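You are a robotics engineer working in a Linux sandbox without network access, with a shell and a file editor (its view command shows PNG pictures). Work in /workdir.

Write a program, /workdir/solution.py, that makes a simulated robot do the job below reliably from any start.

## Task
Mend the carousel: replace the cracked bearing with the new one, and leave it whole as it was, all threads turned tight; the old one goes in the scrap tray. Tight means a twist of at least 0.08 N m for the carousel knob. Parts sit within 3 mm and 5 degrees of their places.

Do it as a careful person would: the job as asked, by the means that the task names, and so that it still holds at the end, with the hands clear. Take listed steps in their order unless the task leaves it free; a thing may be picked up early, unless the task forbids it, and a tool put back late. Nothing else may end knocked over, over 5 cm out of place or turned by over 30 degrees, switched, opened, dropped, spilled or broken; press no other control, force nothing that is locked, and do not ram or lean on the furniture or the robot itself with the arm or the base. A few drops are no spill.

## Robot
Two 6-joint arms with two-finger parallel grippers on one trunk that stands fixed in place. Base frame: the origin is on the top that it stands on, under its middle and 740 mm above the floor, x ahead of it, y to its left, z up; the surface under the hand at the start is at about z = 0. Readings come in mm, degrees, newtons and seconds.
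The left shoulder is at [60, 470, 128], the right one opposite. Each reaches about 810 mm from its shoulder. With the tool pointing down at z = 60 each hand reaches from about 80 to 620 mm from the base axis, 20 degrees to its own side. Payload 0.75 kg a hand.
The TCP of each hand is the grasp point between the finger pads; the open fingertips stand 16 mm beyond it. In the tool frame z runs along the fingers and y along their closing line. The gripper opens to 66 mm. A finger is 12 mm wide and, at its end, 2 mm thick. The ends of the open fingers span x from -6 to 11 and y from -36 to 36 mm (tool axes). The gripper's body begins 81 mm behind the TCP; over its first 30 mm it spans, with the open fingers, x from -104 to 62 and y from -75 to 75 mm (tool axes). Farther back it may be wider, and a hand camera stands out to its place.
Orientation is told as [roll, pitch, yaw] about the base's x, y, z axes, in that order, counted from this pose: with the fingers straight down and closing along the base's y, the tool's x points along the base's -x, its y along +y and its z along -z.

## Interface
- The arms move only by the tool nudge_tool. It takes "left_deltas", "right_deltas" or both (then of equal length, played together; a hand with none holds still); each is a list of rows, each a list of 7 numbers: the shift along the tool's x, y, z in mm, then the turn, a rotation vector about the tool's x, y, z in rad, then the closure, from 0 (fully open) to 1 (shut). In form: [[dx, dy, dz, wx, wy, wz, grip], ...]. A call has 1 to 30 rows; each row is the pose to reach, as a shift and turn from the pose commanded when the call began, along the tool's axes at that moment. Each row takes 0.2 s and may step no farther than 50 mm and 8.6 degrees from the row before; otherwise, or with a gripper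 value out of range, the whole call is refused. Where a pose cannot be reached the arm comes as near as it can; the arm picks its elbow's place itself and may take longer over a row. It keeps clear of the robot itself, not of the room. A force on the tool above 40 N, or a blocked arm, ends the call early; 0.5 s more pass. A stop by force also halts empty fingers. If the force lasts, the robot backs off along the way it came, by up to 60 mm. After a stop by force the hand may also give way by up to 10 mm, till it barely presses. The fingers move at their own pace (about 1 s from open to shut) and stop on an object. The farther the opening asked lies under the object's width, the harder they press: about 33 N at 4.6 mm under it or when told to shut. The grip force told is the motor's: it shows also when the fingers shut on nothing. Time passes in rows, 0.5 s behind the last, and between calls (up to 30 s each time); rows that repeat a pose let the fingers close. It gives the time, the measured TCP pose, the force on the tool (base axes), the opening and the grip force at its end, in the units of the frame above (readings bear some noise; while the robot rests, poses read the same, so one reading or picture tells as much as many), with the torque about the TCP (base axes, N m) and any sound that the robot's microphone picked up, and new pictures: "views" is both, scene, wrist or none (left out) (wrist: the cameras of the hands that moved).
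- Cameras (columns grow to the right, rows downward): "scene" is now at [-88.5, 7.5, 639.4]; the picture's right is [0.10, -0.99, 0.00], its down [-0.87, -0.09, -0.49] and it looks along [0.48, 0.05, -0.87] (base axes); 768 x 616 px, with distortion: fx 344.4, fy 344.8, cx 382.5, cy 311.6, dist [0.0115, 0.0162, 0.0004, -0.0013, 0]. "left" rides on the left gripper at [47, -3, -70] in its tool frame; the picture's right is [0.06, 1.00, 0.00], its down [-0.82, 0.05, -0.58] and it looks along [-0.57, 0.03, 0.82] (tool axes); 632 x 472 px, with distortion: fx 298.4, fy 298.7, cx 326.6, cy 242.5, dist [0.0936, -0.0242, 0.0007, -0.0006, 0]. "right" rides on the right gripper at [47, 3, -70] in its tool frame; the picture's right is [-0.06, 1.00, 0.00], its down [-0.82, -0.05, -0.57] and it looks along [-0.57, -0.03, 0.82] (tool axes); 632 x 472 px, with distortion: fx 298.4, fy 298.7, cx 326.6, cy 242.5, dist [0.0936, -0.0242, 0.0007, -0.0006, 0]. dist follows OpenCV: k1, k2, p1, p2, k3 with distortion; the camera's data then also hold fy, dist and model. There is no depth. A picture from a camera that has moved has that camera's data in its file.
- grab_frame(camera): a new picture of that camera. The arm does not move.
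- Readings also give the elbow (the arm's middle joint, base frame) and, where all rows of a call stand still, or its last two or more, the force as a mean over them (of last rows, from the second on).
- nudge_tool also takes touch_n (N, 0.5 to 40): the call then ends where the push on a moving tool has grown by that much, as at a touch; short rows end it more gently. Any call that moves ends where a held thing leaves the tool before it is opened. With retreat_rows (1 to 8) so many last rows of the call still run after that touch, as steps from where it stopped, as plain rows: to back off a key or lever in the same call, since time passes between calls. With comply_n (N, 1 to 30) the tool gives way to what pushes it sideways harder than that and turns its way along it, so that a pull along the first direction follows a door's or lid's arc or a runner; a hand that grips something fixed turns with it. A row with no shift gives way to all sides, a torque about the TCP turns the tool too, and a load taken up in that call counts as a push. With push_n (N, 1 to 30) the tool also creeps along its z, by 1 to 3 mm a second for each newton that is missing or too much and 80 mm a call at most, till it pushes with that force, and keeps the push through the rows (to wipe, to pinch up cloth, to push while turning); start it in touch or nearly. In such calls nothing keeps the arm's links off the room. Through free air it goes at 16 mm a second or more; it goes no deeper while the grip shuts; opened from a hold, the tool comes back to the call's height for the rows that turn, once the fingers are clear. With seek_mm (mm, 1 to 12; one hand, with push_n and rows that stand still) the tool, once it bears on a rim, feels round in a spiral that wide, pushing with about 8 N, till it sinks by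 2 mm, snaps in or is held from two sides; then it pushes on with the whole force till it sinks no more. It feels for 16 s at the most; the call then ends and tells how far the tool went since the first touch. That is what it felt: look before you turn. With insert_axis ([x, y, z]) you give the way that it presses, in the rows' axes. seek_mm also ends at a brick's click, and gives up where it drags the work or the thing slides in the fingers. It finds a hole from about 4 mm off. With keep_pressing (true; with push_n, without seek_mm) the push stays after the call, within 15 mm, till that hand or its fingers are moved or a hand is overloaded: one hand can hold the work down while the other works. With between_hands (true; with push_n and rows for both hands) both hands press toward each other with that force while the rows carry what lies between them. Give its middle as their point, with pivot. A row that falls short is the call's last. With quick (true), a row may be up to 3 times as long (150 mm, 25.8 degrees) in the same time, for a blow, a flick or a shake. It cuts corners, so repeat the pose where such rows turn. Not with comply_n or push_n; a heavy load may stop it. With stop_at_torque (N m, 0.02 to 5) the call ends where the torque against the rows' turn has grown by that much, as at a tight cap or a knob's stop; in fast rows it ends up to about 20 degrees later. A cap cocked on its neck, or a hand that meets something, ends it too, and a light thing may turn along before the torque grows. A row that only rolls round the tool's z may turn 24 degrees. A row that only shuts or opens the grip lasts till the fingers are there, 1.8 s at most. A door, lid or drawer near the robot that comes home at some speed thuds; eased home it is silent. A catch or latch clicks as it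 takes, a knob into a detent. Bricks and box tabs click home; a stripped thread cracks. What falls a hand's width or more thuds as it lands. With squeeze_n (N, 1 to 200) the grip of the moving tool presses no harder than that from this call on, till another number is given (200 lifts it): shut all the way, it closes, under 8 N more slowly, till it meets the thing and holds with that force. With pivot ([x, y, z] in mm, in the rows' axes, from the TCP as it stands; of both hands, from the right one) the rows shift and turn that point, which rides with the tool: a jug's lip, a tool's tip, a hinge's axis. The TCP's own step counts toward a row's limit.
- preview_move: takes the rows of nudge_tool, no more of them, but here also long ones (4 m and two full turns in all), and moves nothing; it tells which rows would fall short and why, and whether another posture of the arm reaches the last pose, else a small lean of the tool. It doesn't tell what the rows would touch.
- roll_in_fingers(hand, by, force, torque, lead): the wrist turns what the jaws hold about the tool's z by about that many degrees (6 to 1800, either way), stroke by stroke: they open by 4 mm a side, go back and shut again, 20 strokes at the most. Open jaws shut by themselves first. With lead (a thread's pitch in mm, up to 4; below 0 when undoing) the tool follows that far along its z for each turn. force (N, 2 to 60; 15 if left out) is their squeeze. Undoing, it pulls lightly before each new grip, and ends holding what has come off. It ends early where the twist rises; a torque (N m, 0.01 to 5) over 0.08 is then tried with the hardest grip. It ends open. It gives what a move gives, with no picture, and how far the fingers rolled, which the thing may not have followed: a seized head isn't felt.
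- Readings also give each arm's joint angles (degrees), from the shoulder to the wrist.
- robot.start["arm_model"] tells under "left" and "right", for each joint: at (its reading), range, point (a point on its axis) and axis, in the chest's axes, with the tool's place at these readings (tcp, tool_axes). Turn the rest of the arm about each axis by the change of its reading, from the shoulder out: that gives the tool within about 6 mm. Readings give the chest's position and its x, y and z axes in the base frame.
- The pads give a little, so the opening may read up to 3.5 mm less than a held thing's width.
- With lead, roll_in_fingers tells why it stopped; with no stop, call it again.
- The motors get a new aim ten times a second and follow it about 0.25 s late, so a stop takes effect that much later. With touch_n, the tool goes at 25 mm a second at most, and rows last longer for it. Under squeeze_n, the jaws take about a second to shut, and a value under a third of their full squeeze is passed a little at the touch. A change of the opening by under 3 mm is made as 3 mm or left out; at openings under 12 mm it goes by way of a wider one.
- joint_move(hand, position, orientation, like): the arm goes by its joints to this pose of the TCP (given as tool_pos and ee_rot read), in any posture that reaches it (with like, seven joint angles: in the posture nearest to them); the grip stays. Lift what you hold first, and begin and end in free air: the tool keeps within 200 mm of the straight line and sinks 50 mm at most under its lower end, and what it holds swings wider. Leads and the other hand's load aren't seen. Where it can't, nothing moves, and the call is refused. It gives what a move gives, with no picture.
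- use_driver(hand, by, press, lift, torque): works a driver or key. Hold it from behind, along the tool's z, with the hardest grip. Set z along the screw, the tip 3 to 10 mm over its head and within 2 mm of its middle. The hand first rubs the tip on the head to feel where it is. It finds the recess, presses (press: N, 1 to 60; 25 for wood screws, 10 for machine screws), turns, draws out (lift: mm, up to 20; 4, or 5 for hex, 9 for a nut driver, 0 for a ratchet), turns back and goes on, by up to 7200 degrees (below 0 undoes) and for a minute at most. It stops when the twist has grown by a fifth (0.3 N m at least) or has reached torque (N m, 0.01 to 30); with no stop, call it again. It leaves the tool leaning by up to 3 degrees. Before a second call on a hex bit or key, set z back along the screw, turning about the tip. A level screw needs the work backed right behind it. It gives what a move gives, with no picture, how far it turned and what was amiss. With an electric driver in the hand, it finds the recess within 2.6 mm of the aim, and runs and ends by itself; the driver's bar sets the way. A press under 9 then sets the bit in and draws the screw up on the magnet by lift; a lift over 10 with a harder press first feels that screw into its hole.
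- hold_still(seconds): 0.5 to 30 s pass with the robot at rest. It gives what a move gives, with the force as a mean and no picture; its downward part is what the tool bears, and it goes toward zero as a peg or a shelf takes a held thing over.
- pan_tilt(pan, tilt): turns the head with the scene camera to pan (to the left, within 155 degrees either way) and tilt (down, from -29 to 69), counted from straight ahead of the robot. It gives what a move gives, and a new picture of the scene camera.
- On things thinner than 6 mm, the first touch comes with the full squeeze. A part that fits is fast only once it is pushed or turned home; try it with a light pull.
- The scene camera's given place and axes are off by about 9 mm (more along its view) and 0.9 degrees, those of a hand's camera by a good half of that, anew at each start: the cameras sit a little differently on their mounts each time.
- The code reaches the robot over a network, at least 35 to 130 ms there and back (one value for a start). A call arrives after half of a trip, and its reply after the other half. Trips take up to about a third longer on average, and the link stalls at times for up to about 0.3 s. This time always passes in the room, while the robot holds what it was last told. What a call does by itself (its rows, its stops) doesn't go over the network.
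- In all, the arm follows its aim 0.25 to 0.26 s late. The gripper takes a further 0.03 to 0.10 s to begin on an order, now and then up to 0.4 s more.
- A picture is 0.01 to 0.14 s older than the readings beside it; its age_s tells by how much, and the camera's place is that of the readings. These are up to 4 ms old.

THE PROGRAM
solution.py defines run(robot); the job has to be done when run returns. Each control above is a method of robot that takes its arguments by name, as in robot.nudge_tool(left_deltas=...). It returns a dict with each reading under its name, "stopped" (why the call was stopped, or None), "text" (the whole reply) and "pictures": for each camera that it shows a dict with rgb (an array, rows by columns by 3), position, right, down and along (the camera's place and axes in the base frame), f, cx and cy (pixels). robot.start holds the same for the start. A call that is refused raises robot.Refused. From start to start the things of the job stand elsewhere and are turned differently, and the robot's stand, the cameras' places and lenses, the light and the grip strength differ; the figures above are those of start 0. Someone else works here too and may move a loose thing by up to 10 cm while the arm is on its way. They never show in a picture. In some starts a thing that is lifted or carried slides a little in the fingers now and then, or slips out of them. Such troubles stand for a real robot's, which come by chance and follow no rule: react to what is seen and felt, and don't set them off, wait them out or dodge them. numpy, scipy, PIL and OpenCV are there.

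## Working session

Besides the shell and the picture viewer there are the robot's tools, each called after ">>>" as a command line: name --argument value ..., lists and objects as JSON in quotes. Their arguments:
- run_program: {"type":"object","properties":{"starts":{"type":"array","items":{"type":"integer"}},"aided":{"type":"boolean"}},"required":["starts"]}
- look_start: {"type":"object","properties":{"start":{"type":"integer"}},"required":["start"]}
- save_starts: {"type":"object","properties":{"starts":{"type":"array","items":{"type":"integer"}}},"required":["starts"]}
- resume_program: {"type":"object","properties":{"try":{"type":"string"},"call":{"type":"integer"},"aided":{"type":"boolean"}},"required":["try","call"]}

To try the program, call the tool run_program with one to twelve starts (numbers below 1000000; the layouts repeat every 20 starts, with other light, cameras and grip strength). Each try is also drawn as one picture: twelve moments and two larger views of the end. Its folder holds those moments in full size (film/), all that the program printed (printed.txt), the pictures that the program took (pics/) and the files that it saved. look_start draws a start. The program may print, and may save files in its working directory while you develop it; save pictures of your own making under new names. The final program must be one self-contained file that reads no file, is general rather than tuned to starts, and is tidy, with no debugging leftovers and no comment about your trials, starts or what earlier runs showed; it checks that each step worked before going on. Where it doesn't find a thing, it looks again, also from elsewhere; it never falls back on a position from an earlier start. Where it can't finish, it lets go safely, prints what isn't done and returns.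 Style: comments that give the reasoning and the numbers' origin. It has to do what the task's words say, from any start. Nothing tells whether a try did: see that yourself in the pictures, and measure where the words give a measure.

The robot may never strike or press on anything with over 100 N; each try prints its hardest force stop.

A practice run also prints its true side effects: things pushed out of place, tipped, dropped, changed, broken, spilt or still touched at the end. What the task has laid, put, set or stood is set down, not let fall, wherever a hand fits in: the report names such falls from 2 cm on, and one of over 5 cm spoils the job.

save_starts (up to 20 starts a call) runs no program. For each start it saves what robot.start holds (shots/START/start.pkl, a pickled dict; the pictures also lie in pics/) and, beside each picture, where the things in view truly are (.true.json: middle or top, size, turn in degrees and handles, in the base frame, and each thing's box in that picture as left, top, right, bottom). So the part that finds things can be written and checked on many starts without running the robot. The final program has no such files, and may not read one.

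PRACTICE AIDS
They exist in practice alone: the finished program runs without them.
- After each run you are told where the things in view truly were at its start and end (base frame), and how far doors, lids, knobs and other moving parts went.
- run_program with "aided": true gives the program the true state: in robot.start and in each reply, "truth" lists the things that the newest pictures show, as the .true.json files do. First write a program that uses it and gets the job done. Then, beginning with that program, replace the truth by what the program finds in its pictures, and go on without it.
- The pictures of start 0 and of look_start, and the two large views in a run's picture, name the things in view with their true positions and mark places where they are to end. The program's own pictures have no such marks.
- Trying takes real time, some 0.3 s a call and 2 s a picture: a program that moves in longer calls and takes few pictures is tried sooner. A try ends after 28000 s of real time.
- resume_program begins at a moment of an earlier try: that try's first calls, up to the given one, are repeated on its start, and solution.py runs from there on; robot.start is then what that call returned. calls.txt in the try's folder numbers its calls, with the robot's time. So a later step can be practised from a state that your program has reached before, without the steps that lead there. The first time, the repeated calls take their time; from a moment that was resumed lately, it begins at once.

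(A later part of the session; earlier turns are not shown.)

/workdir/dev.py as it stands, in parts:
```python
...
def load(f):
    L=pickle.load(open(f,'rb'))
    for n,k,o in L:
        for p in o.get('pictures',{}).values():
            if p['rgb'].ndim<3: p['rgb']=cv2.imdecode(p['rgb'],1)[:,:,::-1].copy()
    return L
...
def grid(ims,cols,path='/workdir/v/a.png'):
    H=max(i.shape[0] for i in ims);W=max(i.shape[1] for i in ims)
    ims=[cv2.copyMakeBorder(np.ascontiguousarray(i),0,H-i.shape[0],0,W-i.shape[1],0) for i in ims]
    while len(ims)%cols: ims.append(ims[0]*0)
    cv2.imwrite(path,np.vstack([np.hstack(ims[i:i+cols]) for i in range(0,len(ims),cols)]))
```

```bash
cd /workdir && cat fing1.py an1.py mont.py crop.py; cat shots/10/pics/*scene.true.json | head -c 5000; ls runs/007_start10 runs/007_start10/pics | head -80
```

```text
import sys; sys.path.insert(0,'src')
from vis0 import *
from base import *
def undist(v,uv):
    K=np.array([[v.f[0],0,v.c[0]],[0,v.f[1],v.c[1]],[0,0,1]])
    q=cv2.undistortPoints(np.asarray(uv,float).reshape(-1,1,2),K,v.dist).reshape(-1,2); return np.c_[q,np.ones(len(q))]
def lin(rgb): return (rgb/255.)**2.2
def corners(v):
    g=cv2.GaussianBlur(v.rgb.max(2),(0,0),1); out=[]
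    Lg=lin(v.rgb.astype(np.float32)).mean(2)
    for side in (-1,1):
        # template: polygon outline A(top corner),B, outer dir, inner dir
        best=None
        A0=np.array([326+side*120,181.]); dB=np.array([-side*9,30.]); do=unit(np.array([side*1,0.30])); di=unit(np.array([side*0.47,1]))
        im=g.astype(np.float32); pts=[];nn=[]
        for a,d,ln in ((A0,do,70),(A0,unit(dB),30),(A0+dB,di,70)):
            n=np.array([d[1],-d[0]]); cen=A0+np.array([side*30,40]); n=n if (a-cen)@n>0 else -n
            for t in np.linspace(4,ln-3,12): pts.append(a+t*d); nn.append(n)
        pts=np.array(pts);nn=np.array(nn); S=0;Rg=40
        for p,n in zip(pts,nn):
            x,y=np.round(p+4*n).astype(int);x2,y2=np.round(p-4*n).astype(int)
            S=S+np.clip(np.log((im[y-Rg:y+Rg+1,x-Rg:x+Rg+1]+5)/(im[y2-Rg:y2+Rg+1,x2-Rg:x2+Rg+1]+5)),-.5,.7)
        j=np.unravel_index(cv2.GaussianBlur(S,(0,0),1.5).argmax(),S.shape); pts=pts+[j[1]-Rg,j[0]-Rg]
        lines=[]
        for k in range(3):
            p=pts[k*12:k*12+12]; n=nn[k*12:k*12+12]; s=np.arange(-8,8.01,.25)
            P=map_coordinates(cv2.GaussianBlur(Lg,(0,0),0.8),[p[:,1:2]+s*n[:,1:2],p[:,:1]+s*n[:,:1]],order=3); gr=P[:,4:]-P[:,:-4]
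            e=p+s[2:-2][gr.argmax(1)][:,None]*n; q=undist(v,e)[:,:2].astype(np.float32)
            l=cv2.fitLine(q*300,cv2.DIST_WELSCH,0.7,0.001,0.001).ravel(); lines.append(np.cross([l[2]/300,l[3]/300,1],[l[0],l[1],0]))
        a=np.cross(lines[0],lines[1]);b=np.cross(lines[1],lines[2]); out.append((a/a[2],b/b[2],lines))
    return out
if __name__=='__main__':
  ALL={}
  for h in ('left','right'):
    rows=[];LL=[]
    for i in range(20):
        s=pickle.load(open(f'shots/{i}/start.pkl','rb')); v=View(s['pictures'][h]); Rt=rpy2R(s[h+'_ee_rot']); pt=np.array(s[h+'_tool_pos'])
        Rc=v.R@Rt; Cc=Rt.T@(v.C-pt); (a1,b1,l1),(a2,b2,l2)=corners(v); r=[]
        for p,q in ((a1,a2),(b1,b2)):
            d1,d2=Rc.T@p,Rc.T@q
            t=np.linalg.lstsq(np.c_[-d1,d2],[0,66,0],rcond=None)[0]; r+=list(Cc+(t[0]*d1+t[1]*d2)/2)+[np.degrees(np.arctan2((d2*t[1]-d1*t[0])@unit(np.cross([0,1,0],d1+d2)),66))]
        rows.append(r); LL.append([unit(Rc.T@l) for l in l1+l2])
    rows=np.array(rows); print(h,np.round(Cc,1),np.round(Rc,4).tolist()); print(np.round(rows[:8],1)); print('median',np.round(np.median(rows,0),2),'mean',np.round(rows.mean(0),2),'sd',np.round(rows.std(0),2))
from ba import *
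P.update({'br': 73.48, 'bz': 25.4, 'bz0': 1.0, 'd0r': 62.65, 'd0z': 3.21, 'd1r': 65.77, 'd1z': 12.62, 'd2r': 62.02, 'dh': 11.99, 'sr': 8.41, 'e0': 0.82, 'e1': 3.91, 'er': 56.18, 'eh': 12.91, 'cr': 13.48, 'kn': 7.56, 'k1': 11.79, 'k2': 22.05, 'kr': 13.09, 'kt': 8.71, 'br2': 73.83})
M=mk(P)
if __name__=='__main__':
  L=load('runs/003_start10/log.pkl'); c=np.array([250,50,0.]); az=np.radians(azim('left',c)); u=np.array([np.cos(az),np.sin(az),0]); B=np.array([[-u[1],u[0],0],u,Z])
  for n,k,o in L[5:58]:
    v=View(o['pictures']['left']); coarse(v,c,M); refine(v,c,M)
    Q=v.R0.T@v.R; top=v.C0+Q@(c+158*Z-v.C); a=Q@Z
    print(np.round(B@(np.array(o['left_tool_pos'])-c),1),'app',np.round(B@(top-c-158*Z),1),np.round(np.degrees(B@a)[:2],2),o['left_joint angles'])
import sys,cv2,numpy as np
# mont.py out cols scale files...
out,cols,sc=sys.argv[1],int(sys.argv[2]),float(sys.argv[3])
ims=[]
for f in sys.argv[4:]:
    im=cv2.imread(f); im=cv2.resize(im,None,fx=sc,fy=sc,interpolation=cv2.INTER_AREA if sc<1 else cv2.INTER_CUBIC)
    cv2.putText(im,f.split('/')[-1][:-4],(3,14),0,0.5,(0,255,255),1); ims.append(im)
H=max(i.shape[0] for i in ims);W=max(i.shape[1] for i in ims)
ims=[cv2.copyMakeBorder(i,0,H-i.shape[0],0,W-i.shape[1],0) for i in ims]
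while len(ims)%cols: ims.append(ims[0]*0)
cv2.imwrite(out,np.vstack([np.hstack(ims[i:i+cols]) for i in range(0,len(ims),cols)]))
import sys,cv2,numpy as np
# crop.py out cols scale x0 y0 x1 y1 files...   (wrist pictures are turned upright)
out,cols,sc=sys.argv[1],int(sys.argv[2]),float(sys.argv[3]); x0,y0,x1,y1=map(int,sys.argv[4:8])
ims=[]
for f in sys.argv[8:]:
    im=cv2.imread(f)[y0:y1,x0:x1]
    if 'scene' not in f: im=im[::-1,::-1]
    im=cv2.resize(im,None,fx=sc,fy=sc,interpolation=cv2.INTER_AREA if sc<1 else cv2.INTER_CUBIC)
    cv2.putText(im,f.split('/')[-1][:-4],(3,14),0,0.5,(0,255,255),1); ims.append(im)
while len(ims)%cols: ims.append(ims[0]*0)
cv2.imwrite(out,np.vstack([np.hstack(ims[i:i+cols]) for i in range(0,len(ims),cols)]))
{"time_s": 0.0, "things": [{"name": "new bearing", "centre": [167.0, -172.0, 8.0], "size": [36.0, 36.0, 16.0], "yaw": 136.0, "tilt": 0, "foot_top_z": [0.0, 16.0], "box": [477, 360, 496, 379]}, {"name": "ring dish", "centre": [250.0, 50.0, 63.0], "size": [130.0, 130.0, 30.0], "yaw": -90.0, "tilt": 0, "foot_top_z": [48.0, 78.0], "box": [362, 295, 422, 335]}, {"name": "earring disc", "centre": [250.0, 50.0, 124.0], "size": [113.0, 113.0, 24.0], "yaw": -90.0, "tilt": 0, "foot_top_z": [112.0, 136.0], "box": [366, 269, 421, 318]}, {"name": "walnut collar", "centre": [250.0, 50.0, 142.0], "size": [28.0, 28.0, 12.0], "yaw": -90.0, "tilt": 0, "foot_top_z": [136.0, 148.0], "box": [387, 281, 402, 293]}, {"name": "carousel knob", "centre": [250.0, 50.0, 162.0], "size": [27.0, 27.0, 26.0], "yaw": -90.0, "tilt": 0, "foot_top_z": [149.0, 175.0], "box": [388, 270, 402, 286]}, {"name": "scrap", "top": [262.0, -114.0, 4.0], "size": [112.0, 82.0], "yaw": -99.0}, {"name": "marble carousel base", "centre": [250.0, 50.0, 79.0], "size": [150.0, 150.0, 158.0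], "yaw": -90.0, "tilt": 0, "foot_top_z": [0.0, 158.0], "box": [359, 302, 425, 348]}, {"name": "leaflet", "centre": [471.0, 104.0, 133.0], "size": [420.0, 193.0, 265.0], "yaw": -96.0, "tilt": 0, "foot_top_z": [0.0, 265.0], "box": [298, 130, 501, 293]}, {"name": "scrap tray", "centre": [262.0, -114.0, 15.0], "size": [120.0, 90.0, 30.0], "yaw": -99.0, "tilt": 0, "foot_top_z": [0.0, 30.0], "box": [432, 298, 494, 351]}]}runs/007_start10:
calls.txt
film
film.png
log.pkl
pics
printed.txt
solution.py

runs/007_start10/pics:
093_right.json
093_right.png
103_left.json
103_left.png
104_left.json
104_left.png
111_left.json
111_left.png
115_left.json
115_left.png
119_left.json
119_left.png
120_left.json
120_left.png
121_right.json
121_right.png
127_right.json
127_right.png
128_left.json
128_left.png
137_left.json
137_left.png
138_left.json
138_left.png
145_left.json
145_left.png
150_left.json
150_left.png
154_left.json
154_left.png
155_left.json
155_left.png
156_right.json
156_right.png
162_right.json
162_right.png
163_left.json
163_left.png
173_left.json
173_left.png
174_left.json
174_left.png
181_left.json
181_left.png
185_left.json
185_left.png
189_left.json
189_left.png
190_left.json
190_left.png
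192_right.json
192_right.png
197_right.json
197_right.png
198_left.json
198_left.png
207_left.json
207_left.png
208_left.json
208_left.png
215_left.json
215_left.png
219_left.json
219_left.png
223_left.json
223_left.png
224_left.json
224_left.png
225_right.json
225_right.png
```

View /workdir/start0/pics/000_scene.png

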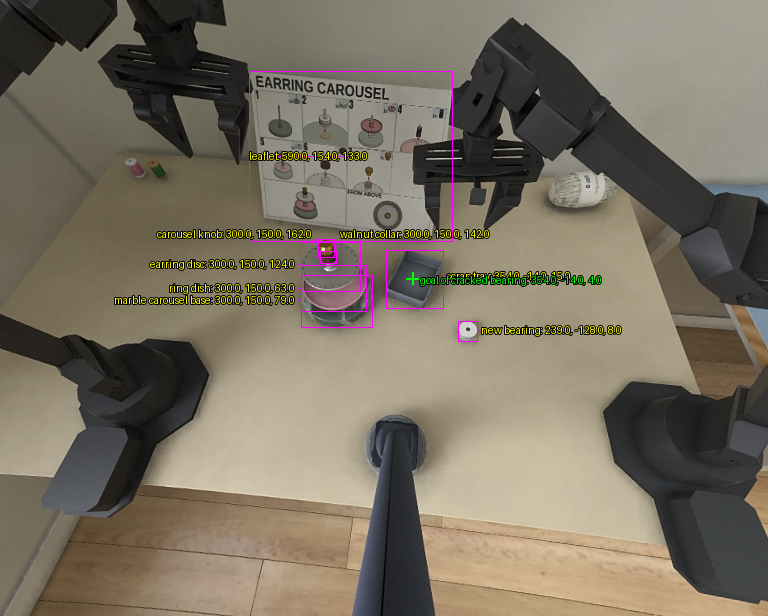

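```bash
cd /workdir && cat > /tmp/a.py <<'E'
import pickle,json,glob,numpy as np,cv2
from dev import *
ims=[]
for i in range(20):
    s=pickle.load(open(f'shots/{i}/start.pkl','rb')); T={t['name']:t for t in s['truth']}
    g=lambda n:(T[n]['centre'][:2] if n in T else None)
    print(i,'L',s['left_tool_pos'],'R',s['right_tool_pos'],'car',g('marble carousel base'),'new',g('new bearing'),'tray',g('scrap tray'),'leaf',g('leaflet'),T.get('leaflet',{}).get('yaw'),s['head pan, tilt'],s['pictures']['scene']['position'])
    for f in glob.glob(f'shots/{i}/pics/*right.true.json'):
        for t in json.load(open(f))['things']:
            if t['name']=='scrap tray':
                x0,y0,x1,y1=t['box']
                if x1-x0>90 and y1-y0>80 and y0>0: ims.append(cv2.resize(s['pictures']['right']['rgb'][max(y0-15,0):y1+15,max(x0-15,0):x1+15,::-1],None,fx=2,fy=2))
print(s['arm_model']['left']); print(s.keys()); print({k:v for k,v in s['pictures']['left'].items() if k!='rgb'})
for f in ('215','219'): ims.insert(0,cv2.imread(f'runs/007_start10/pics/{f}_left.png')[::-1,::-1][130:,150:480])
grid(ims[:6],3)
E
PYTHONPATH=. python /tmp/a.py
```

```text
Traceback (most recent call last):
  File "/tmp/a.py", line 1, in <module>
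    import pickle,json,glob,numpy as np,cv2
ModuleNotFoundError: No module named 'cv2'
```

View /workdir/v/a.png

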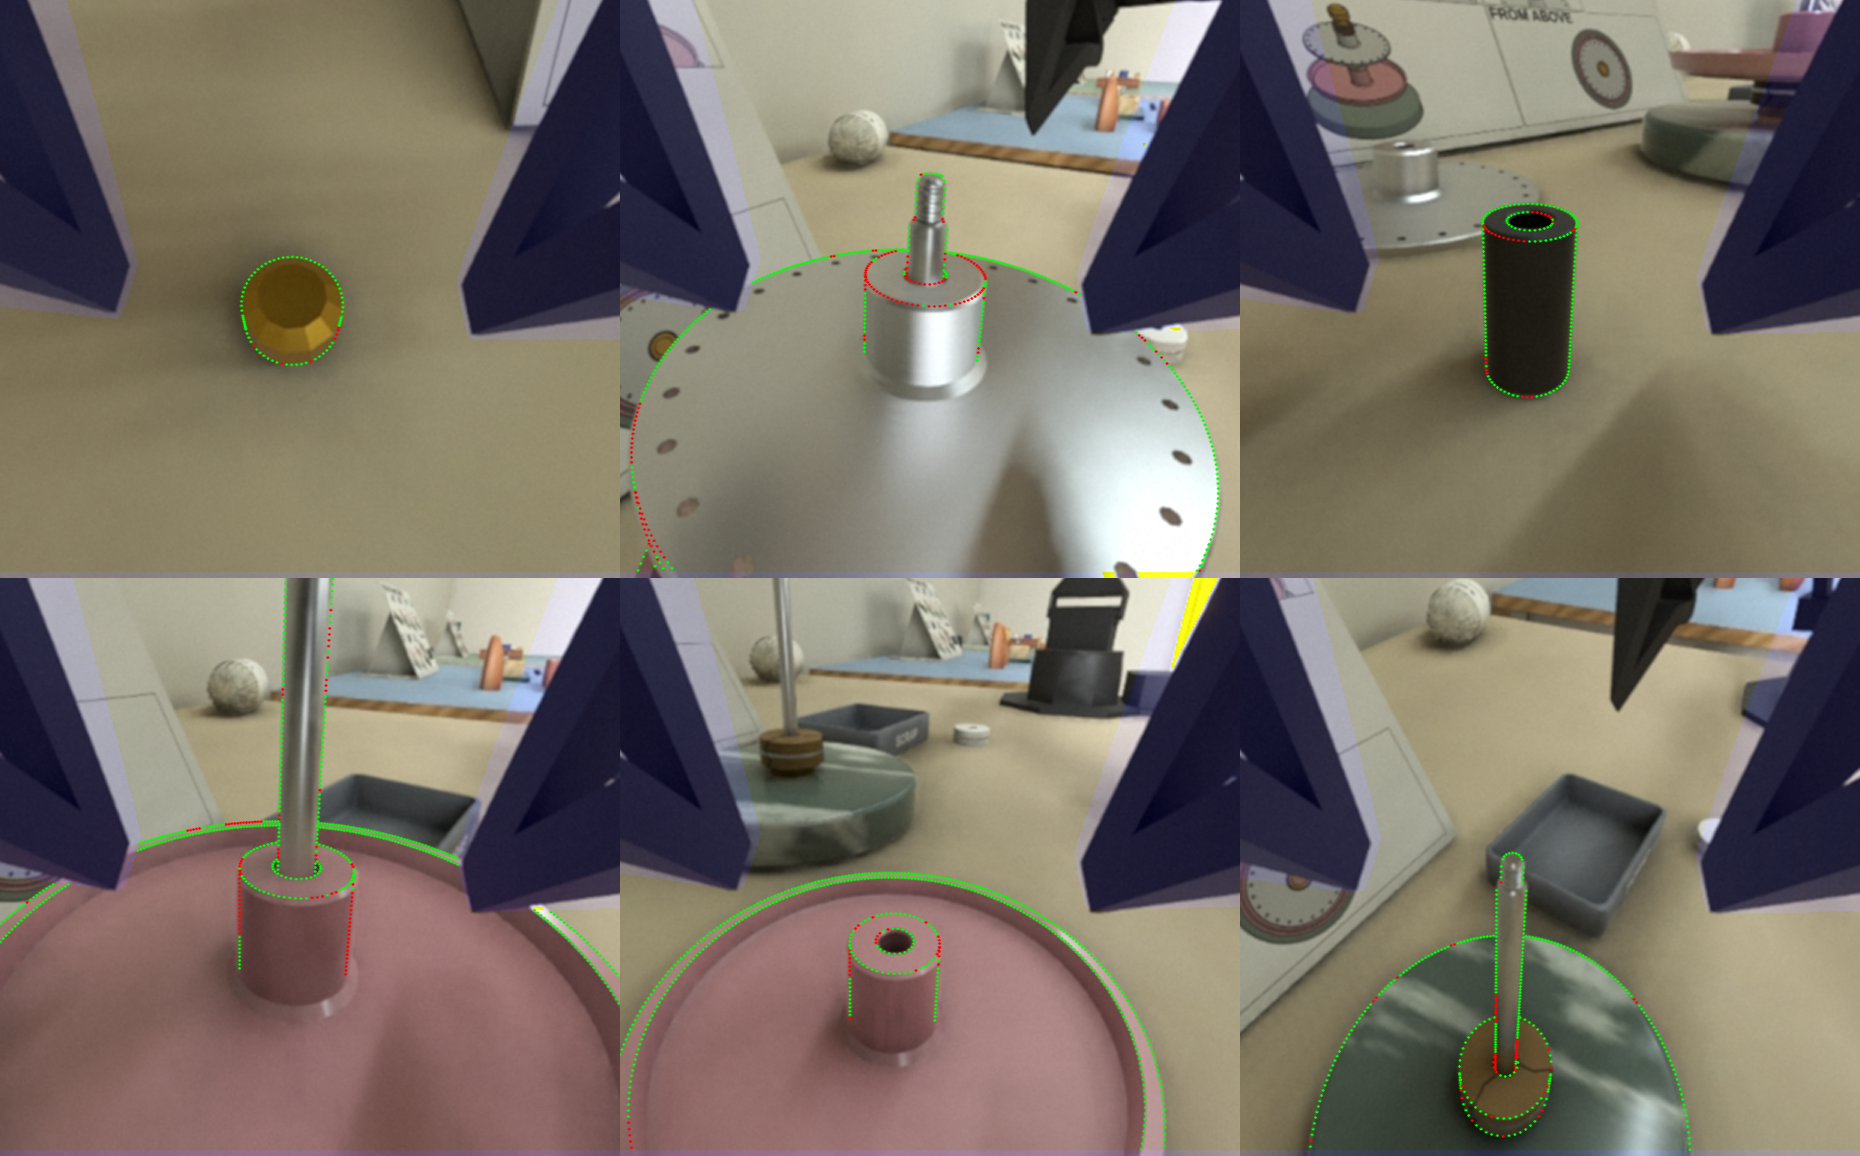

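```bash
cd /workdir && mkdir -p t && cp /tmp/a.py t/a.py && cat > py <<'E'
#!/bin/bash
cd /workdir && PYTHONPATH=$PYTHONPATH:/workdir exec python "$@"
E
chmod +x py && ./py t/a.py
```

```text
Traceback (most recent call last):
  File "/workdir/t/a.py", line 5, in <module>
    s=pickle.load(open(f'shots/{i}/start.pkl','rb')); T={t['name']:t for t in s['truth']}
                                                                              ~^^^^^^^^^
KeyError: 'truth'
```

View /workdir/v/a.png

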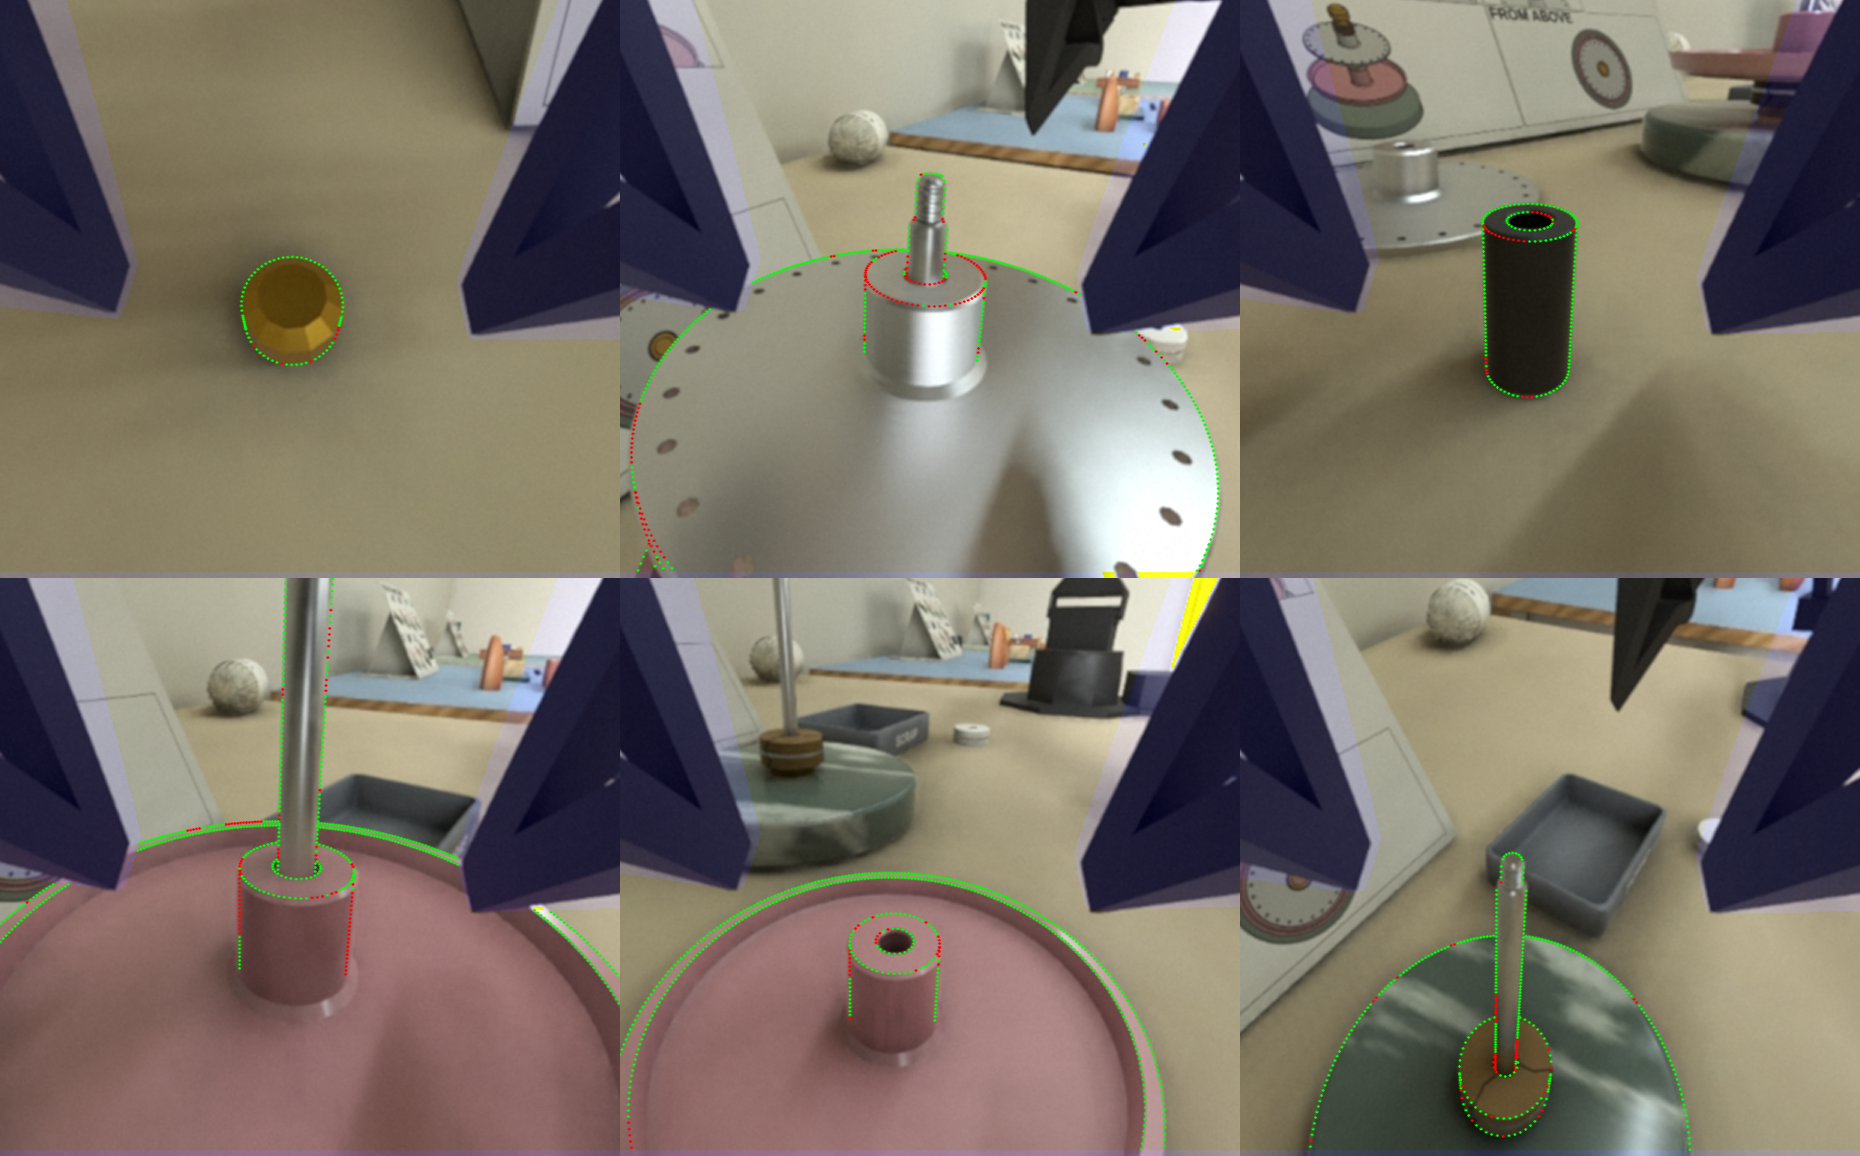

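```bash
cd /workdir && cat >> dev.py <<'E'
def shot(i):
    import json
    s=pickle.load(open(f'/workdir/shots/{i}/start.pkl','rb')); T={}
    for f in glob.glob(f'/workdir/shots/{i}/pics/*.true.json'):
        for t in json.load(open(f))['things']: T[t['name']]=t
    return s,T
E
cat > t/a.py <<'E'
from dev import *
for i in range(20):
    s,T=shot(i)
    g=lambda n:([int(x) for x in T[n]['centre'][:2]] if n in T else None)
    print(i,'L',[int(x) for x in s['left_tool_pos']],'R',[int(x) for x in s['right_tool_pos']],'car',g('marble carousel base'),'new',g('new bearing'),'tray',g('scrap tray'),'leaf',g('leaflet'),T.get('leaflet',{}).get('yaw'),s['head pan, tilt'],np.round(s['pictures']['scene']['position']))
print(s['arm_model']['left']); print(s.keys()); print({k:v for k,v in s['pictures']['left'].items() if k!='rgb'})
E
./py t/a.py
```

```text
0 L [310, 281, 343] R [279, -67, 274] car [300, 150] new [239, -128] tray [354, -14] leaf [590, 154] -95.0 [6.0, 60.8] [-88.   8. 639.]
1 L [319, 152, 275] R [271, -96, 274] car [300, 100] new [290, -34] tray [306, -177] leaf [536, 149] -94.0 [-8.1, 58.0] [-85. -11. 643.]
2 L [309, 283, 276] R [300, -470, 323] car [250, 150] new [338, 22] tray None leaf [526, 248] -92.0 [3.7, 66.7] [-96.   4. 632.]
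3 L [320, 150, 275] R [280, -61, 274] car [300, 100] new [273, -37] tray [446, -117] leaf [558, 202] -83.0 [9.7, 46.0] [-72.  15. 660.]
4 L [326, 137, 274] R [317, -155, 275] car [200, 50] new [95, -120] tray [247, -132] leaf [448, 47] -92.0 [-9.1, 67.8] [-99. -10. 631.]
5 L [336, 248, 275] R [282, -55, 274] car [250, 100] new [230, -18] tray [344, -162] leaf [502, 211] -99.0 [-13.2, 55.8] [-84. -18. 646.]
6 L [395, 471, 269] R [330, -256, 276] car [250, 0] new [288, -287] tray [260, -161] leaf [564, 55] -89.0 [-14.0, 61.6] [-91. -17. 638.]
7 L [335, 298, 276] R [283, -47, 274] car [300, 150] new [220, -125] tray [330, -55] leaf [606, 104] -89.0 [4.0, 58.1] [-85.   5. 643.]
8 L [277, 82, 274] R [322, -143, 274] car [250, 50] new [88, -200] tray [314, -151] leaf [518, 57] -80.0 [-17.4, 57.7] [-87. -23. 643.]
9 L [292, 200, 275] R [278, -73, 274] car [300, 100] new [276, -57] tray [129, -38] leaf [495, 191] -88.0 [-14.8, 66.8] [-99. -16. 632.]
10 L [280, 71, 274] R [316, -155, 275] car [250, 50] new [167, -172] tray [262, -114] leaf [471, 104] -96.0 [10.5, 62.2] [-91.  13. 638.]
11 L [320, 149, 274] R [258, -128, 308] car [250, 50] new [183, -63] tray [188, -215] leaf [457, 154] -94.0 [-13.6, 55.5] [-83. -19. 646.]
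12 L [360, 331, 300] R [300, -470, 324] car [250, 150] new [201, -47] tray None leaf [556, 134] -89.0 [6.1, 62.3] [-90.   8. 638.]
13 L [289, 203, 276] R [300, -469, 323] car [300, 150] new [329, -138] tray [290, -26] leaf [592, 187] -84.0 [14.6, 56.8] [-85.  20. 645.]
14 L [314, 162, 274] R [329, -125, 274] car [300, 50] new [157, -72] tray [268, -105] leaf [538, -13] -90.0 [-11.1, 56.0] [-83. -15. 646.]
15 L [329, 297, 335] R [300, -469, 323] car [300, 150] new [180, 54] tray None leaf [501, 28] -90.0 [-4.2, 67.4] [-98.  -5. 632.]
16 L [285, 364, 276] R [300, -469, 323] car [150, 150] new [144, -10] tray None leaf [417, 164] -93.0 [-0.5, 68.8] [-99.  -1. 630.]
17 L [277, 219, 309] R [280, -66, 274] car [200, 100] new [165, -66] tray [280, -106] leaf [460, -19] -87.0 [16.1, 57.0] [-86.  21. 644.]
18 L [278, 78, 274] R [331, -121, 274] car [300, 50] new [259, -68] tray [350, -210] leaf [582, -41] -86.0 [-23.2, 67.8] [-103.  -24.  631.]
19 L [297, 191, 275] R [276, -80, 274] car [300, 100] new [375, -28] tray [376, -130] leaf [574, 85] -86.0 [5.9, 64.8] [-94.   7. 635.]
{'at': [49.51, 2.91, 0.0, 77.32, 0.07, 100.93, 49.33], 'range': [[-175.0, 175.0], [-104.0, 70.0], [0.0, 0.0], [2.0, 178.0], [-175.0, 175.0], [-105.0, 126.0], [-175.0, 175.0]], 'point': [[60.0, 470.0, -48.0], [60.0, 470.0, 0.0], [60.0, 470.0, 0.0], [108.5, 413.2, 296.6], [236.5, 263.3, 330.6], [300.5, 188.3, 347.6], [299.0, 189.9, 242.8]], 'axis': [[0.0, 0.0, -1.0], [0.7605, 0.6493, 0.0], [0.0, 0.0, 0.0], [0.7605, 0.6493, 0.0], [-0.6399, 0.7495, -0.1698], [0.7607, 0.6491, -0.0012], [0.014, -0.0145, 0.9998]], 'slides': [False, False, False, False, False, False, False], 'tcp': [297.7, 191.3, 147.9], 'tool_axes': [[-0.9999, 0.0025, 0.0133], [0.0027, 0.9999, 0.0145], [-0.0132, 0.0145, -0.9998]]}
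dict_keys(['stopped', 'text', 't', 'left_tool_pos', 'left_ee_rot', 'left_ft_force', 'left_ft_torque', 'left_gripper_width', 'left_grasp_force', 'left_joint angles', 'left_elbow', 'right_tool_pos', 'right_ee_rot', 'right_ft_force', 'right_ft_torque', 'right_gripper_width', 'right_grasp_force', 'right_joint angles', 'right_elbow', 'chest position', 'chest axes', 'head pan, tilt', 'pictures', 'arm_model'])
{'position': array([251.7, 187.8, 345.5]), 'right': array([-0.06,  1.  ,  0.01]), 'down': array([0.82, 0.04, 0.57]), 'along': array([ 0.56,  0.04, -0.82]), 'f': 298.4, 'cx': 326.6, 'cy': 242.5, 'fy': 298.7, 'dist': array([ 0.09, -0.02,  0.  , -0.  ,  0.  ]), 'model': 'radial', 'age_s': 0.089}
```

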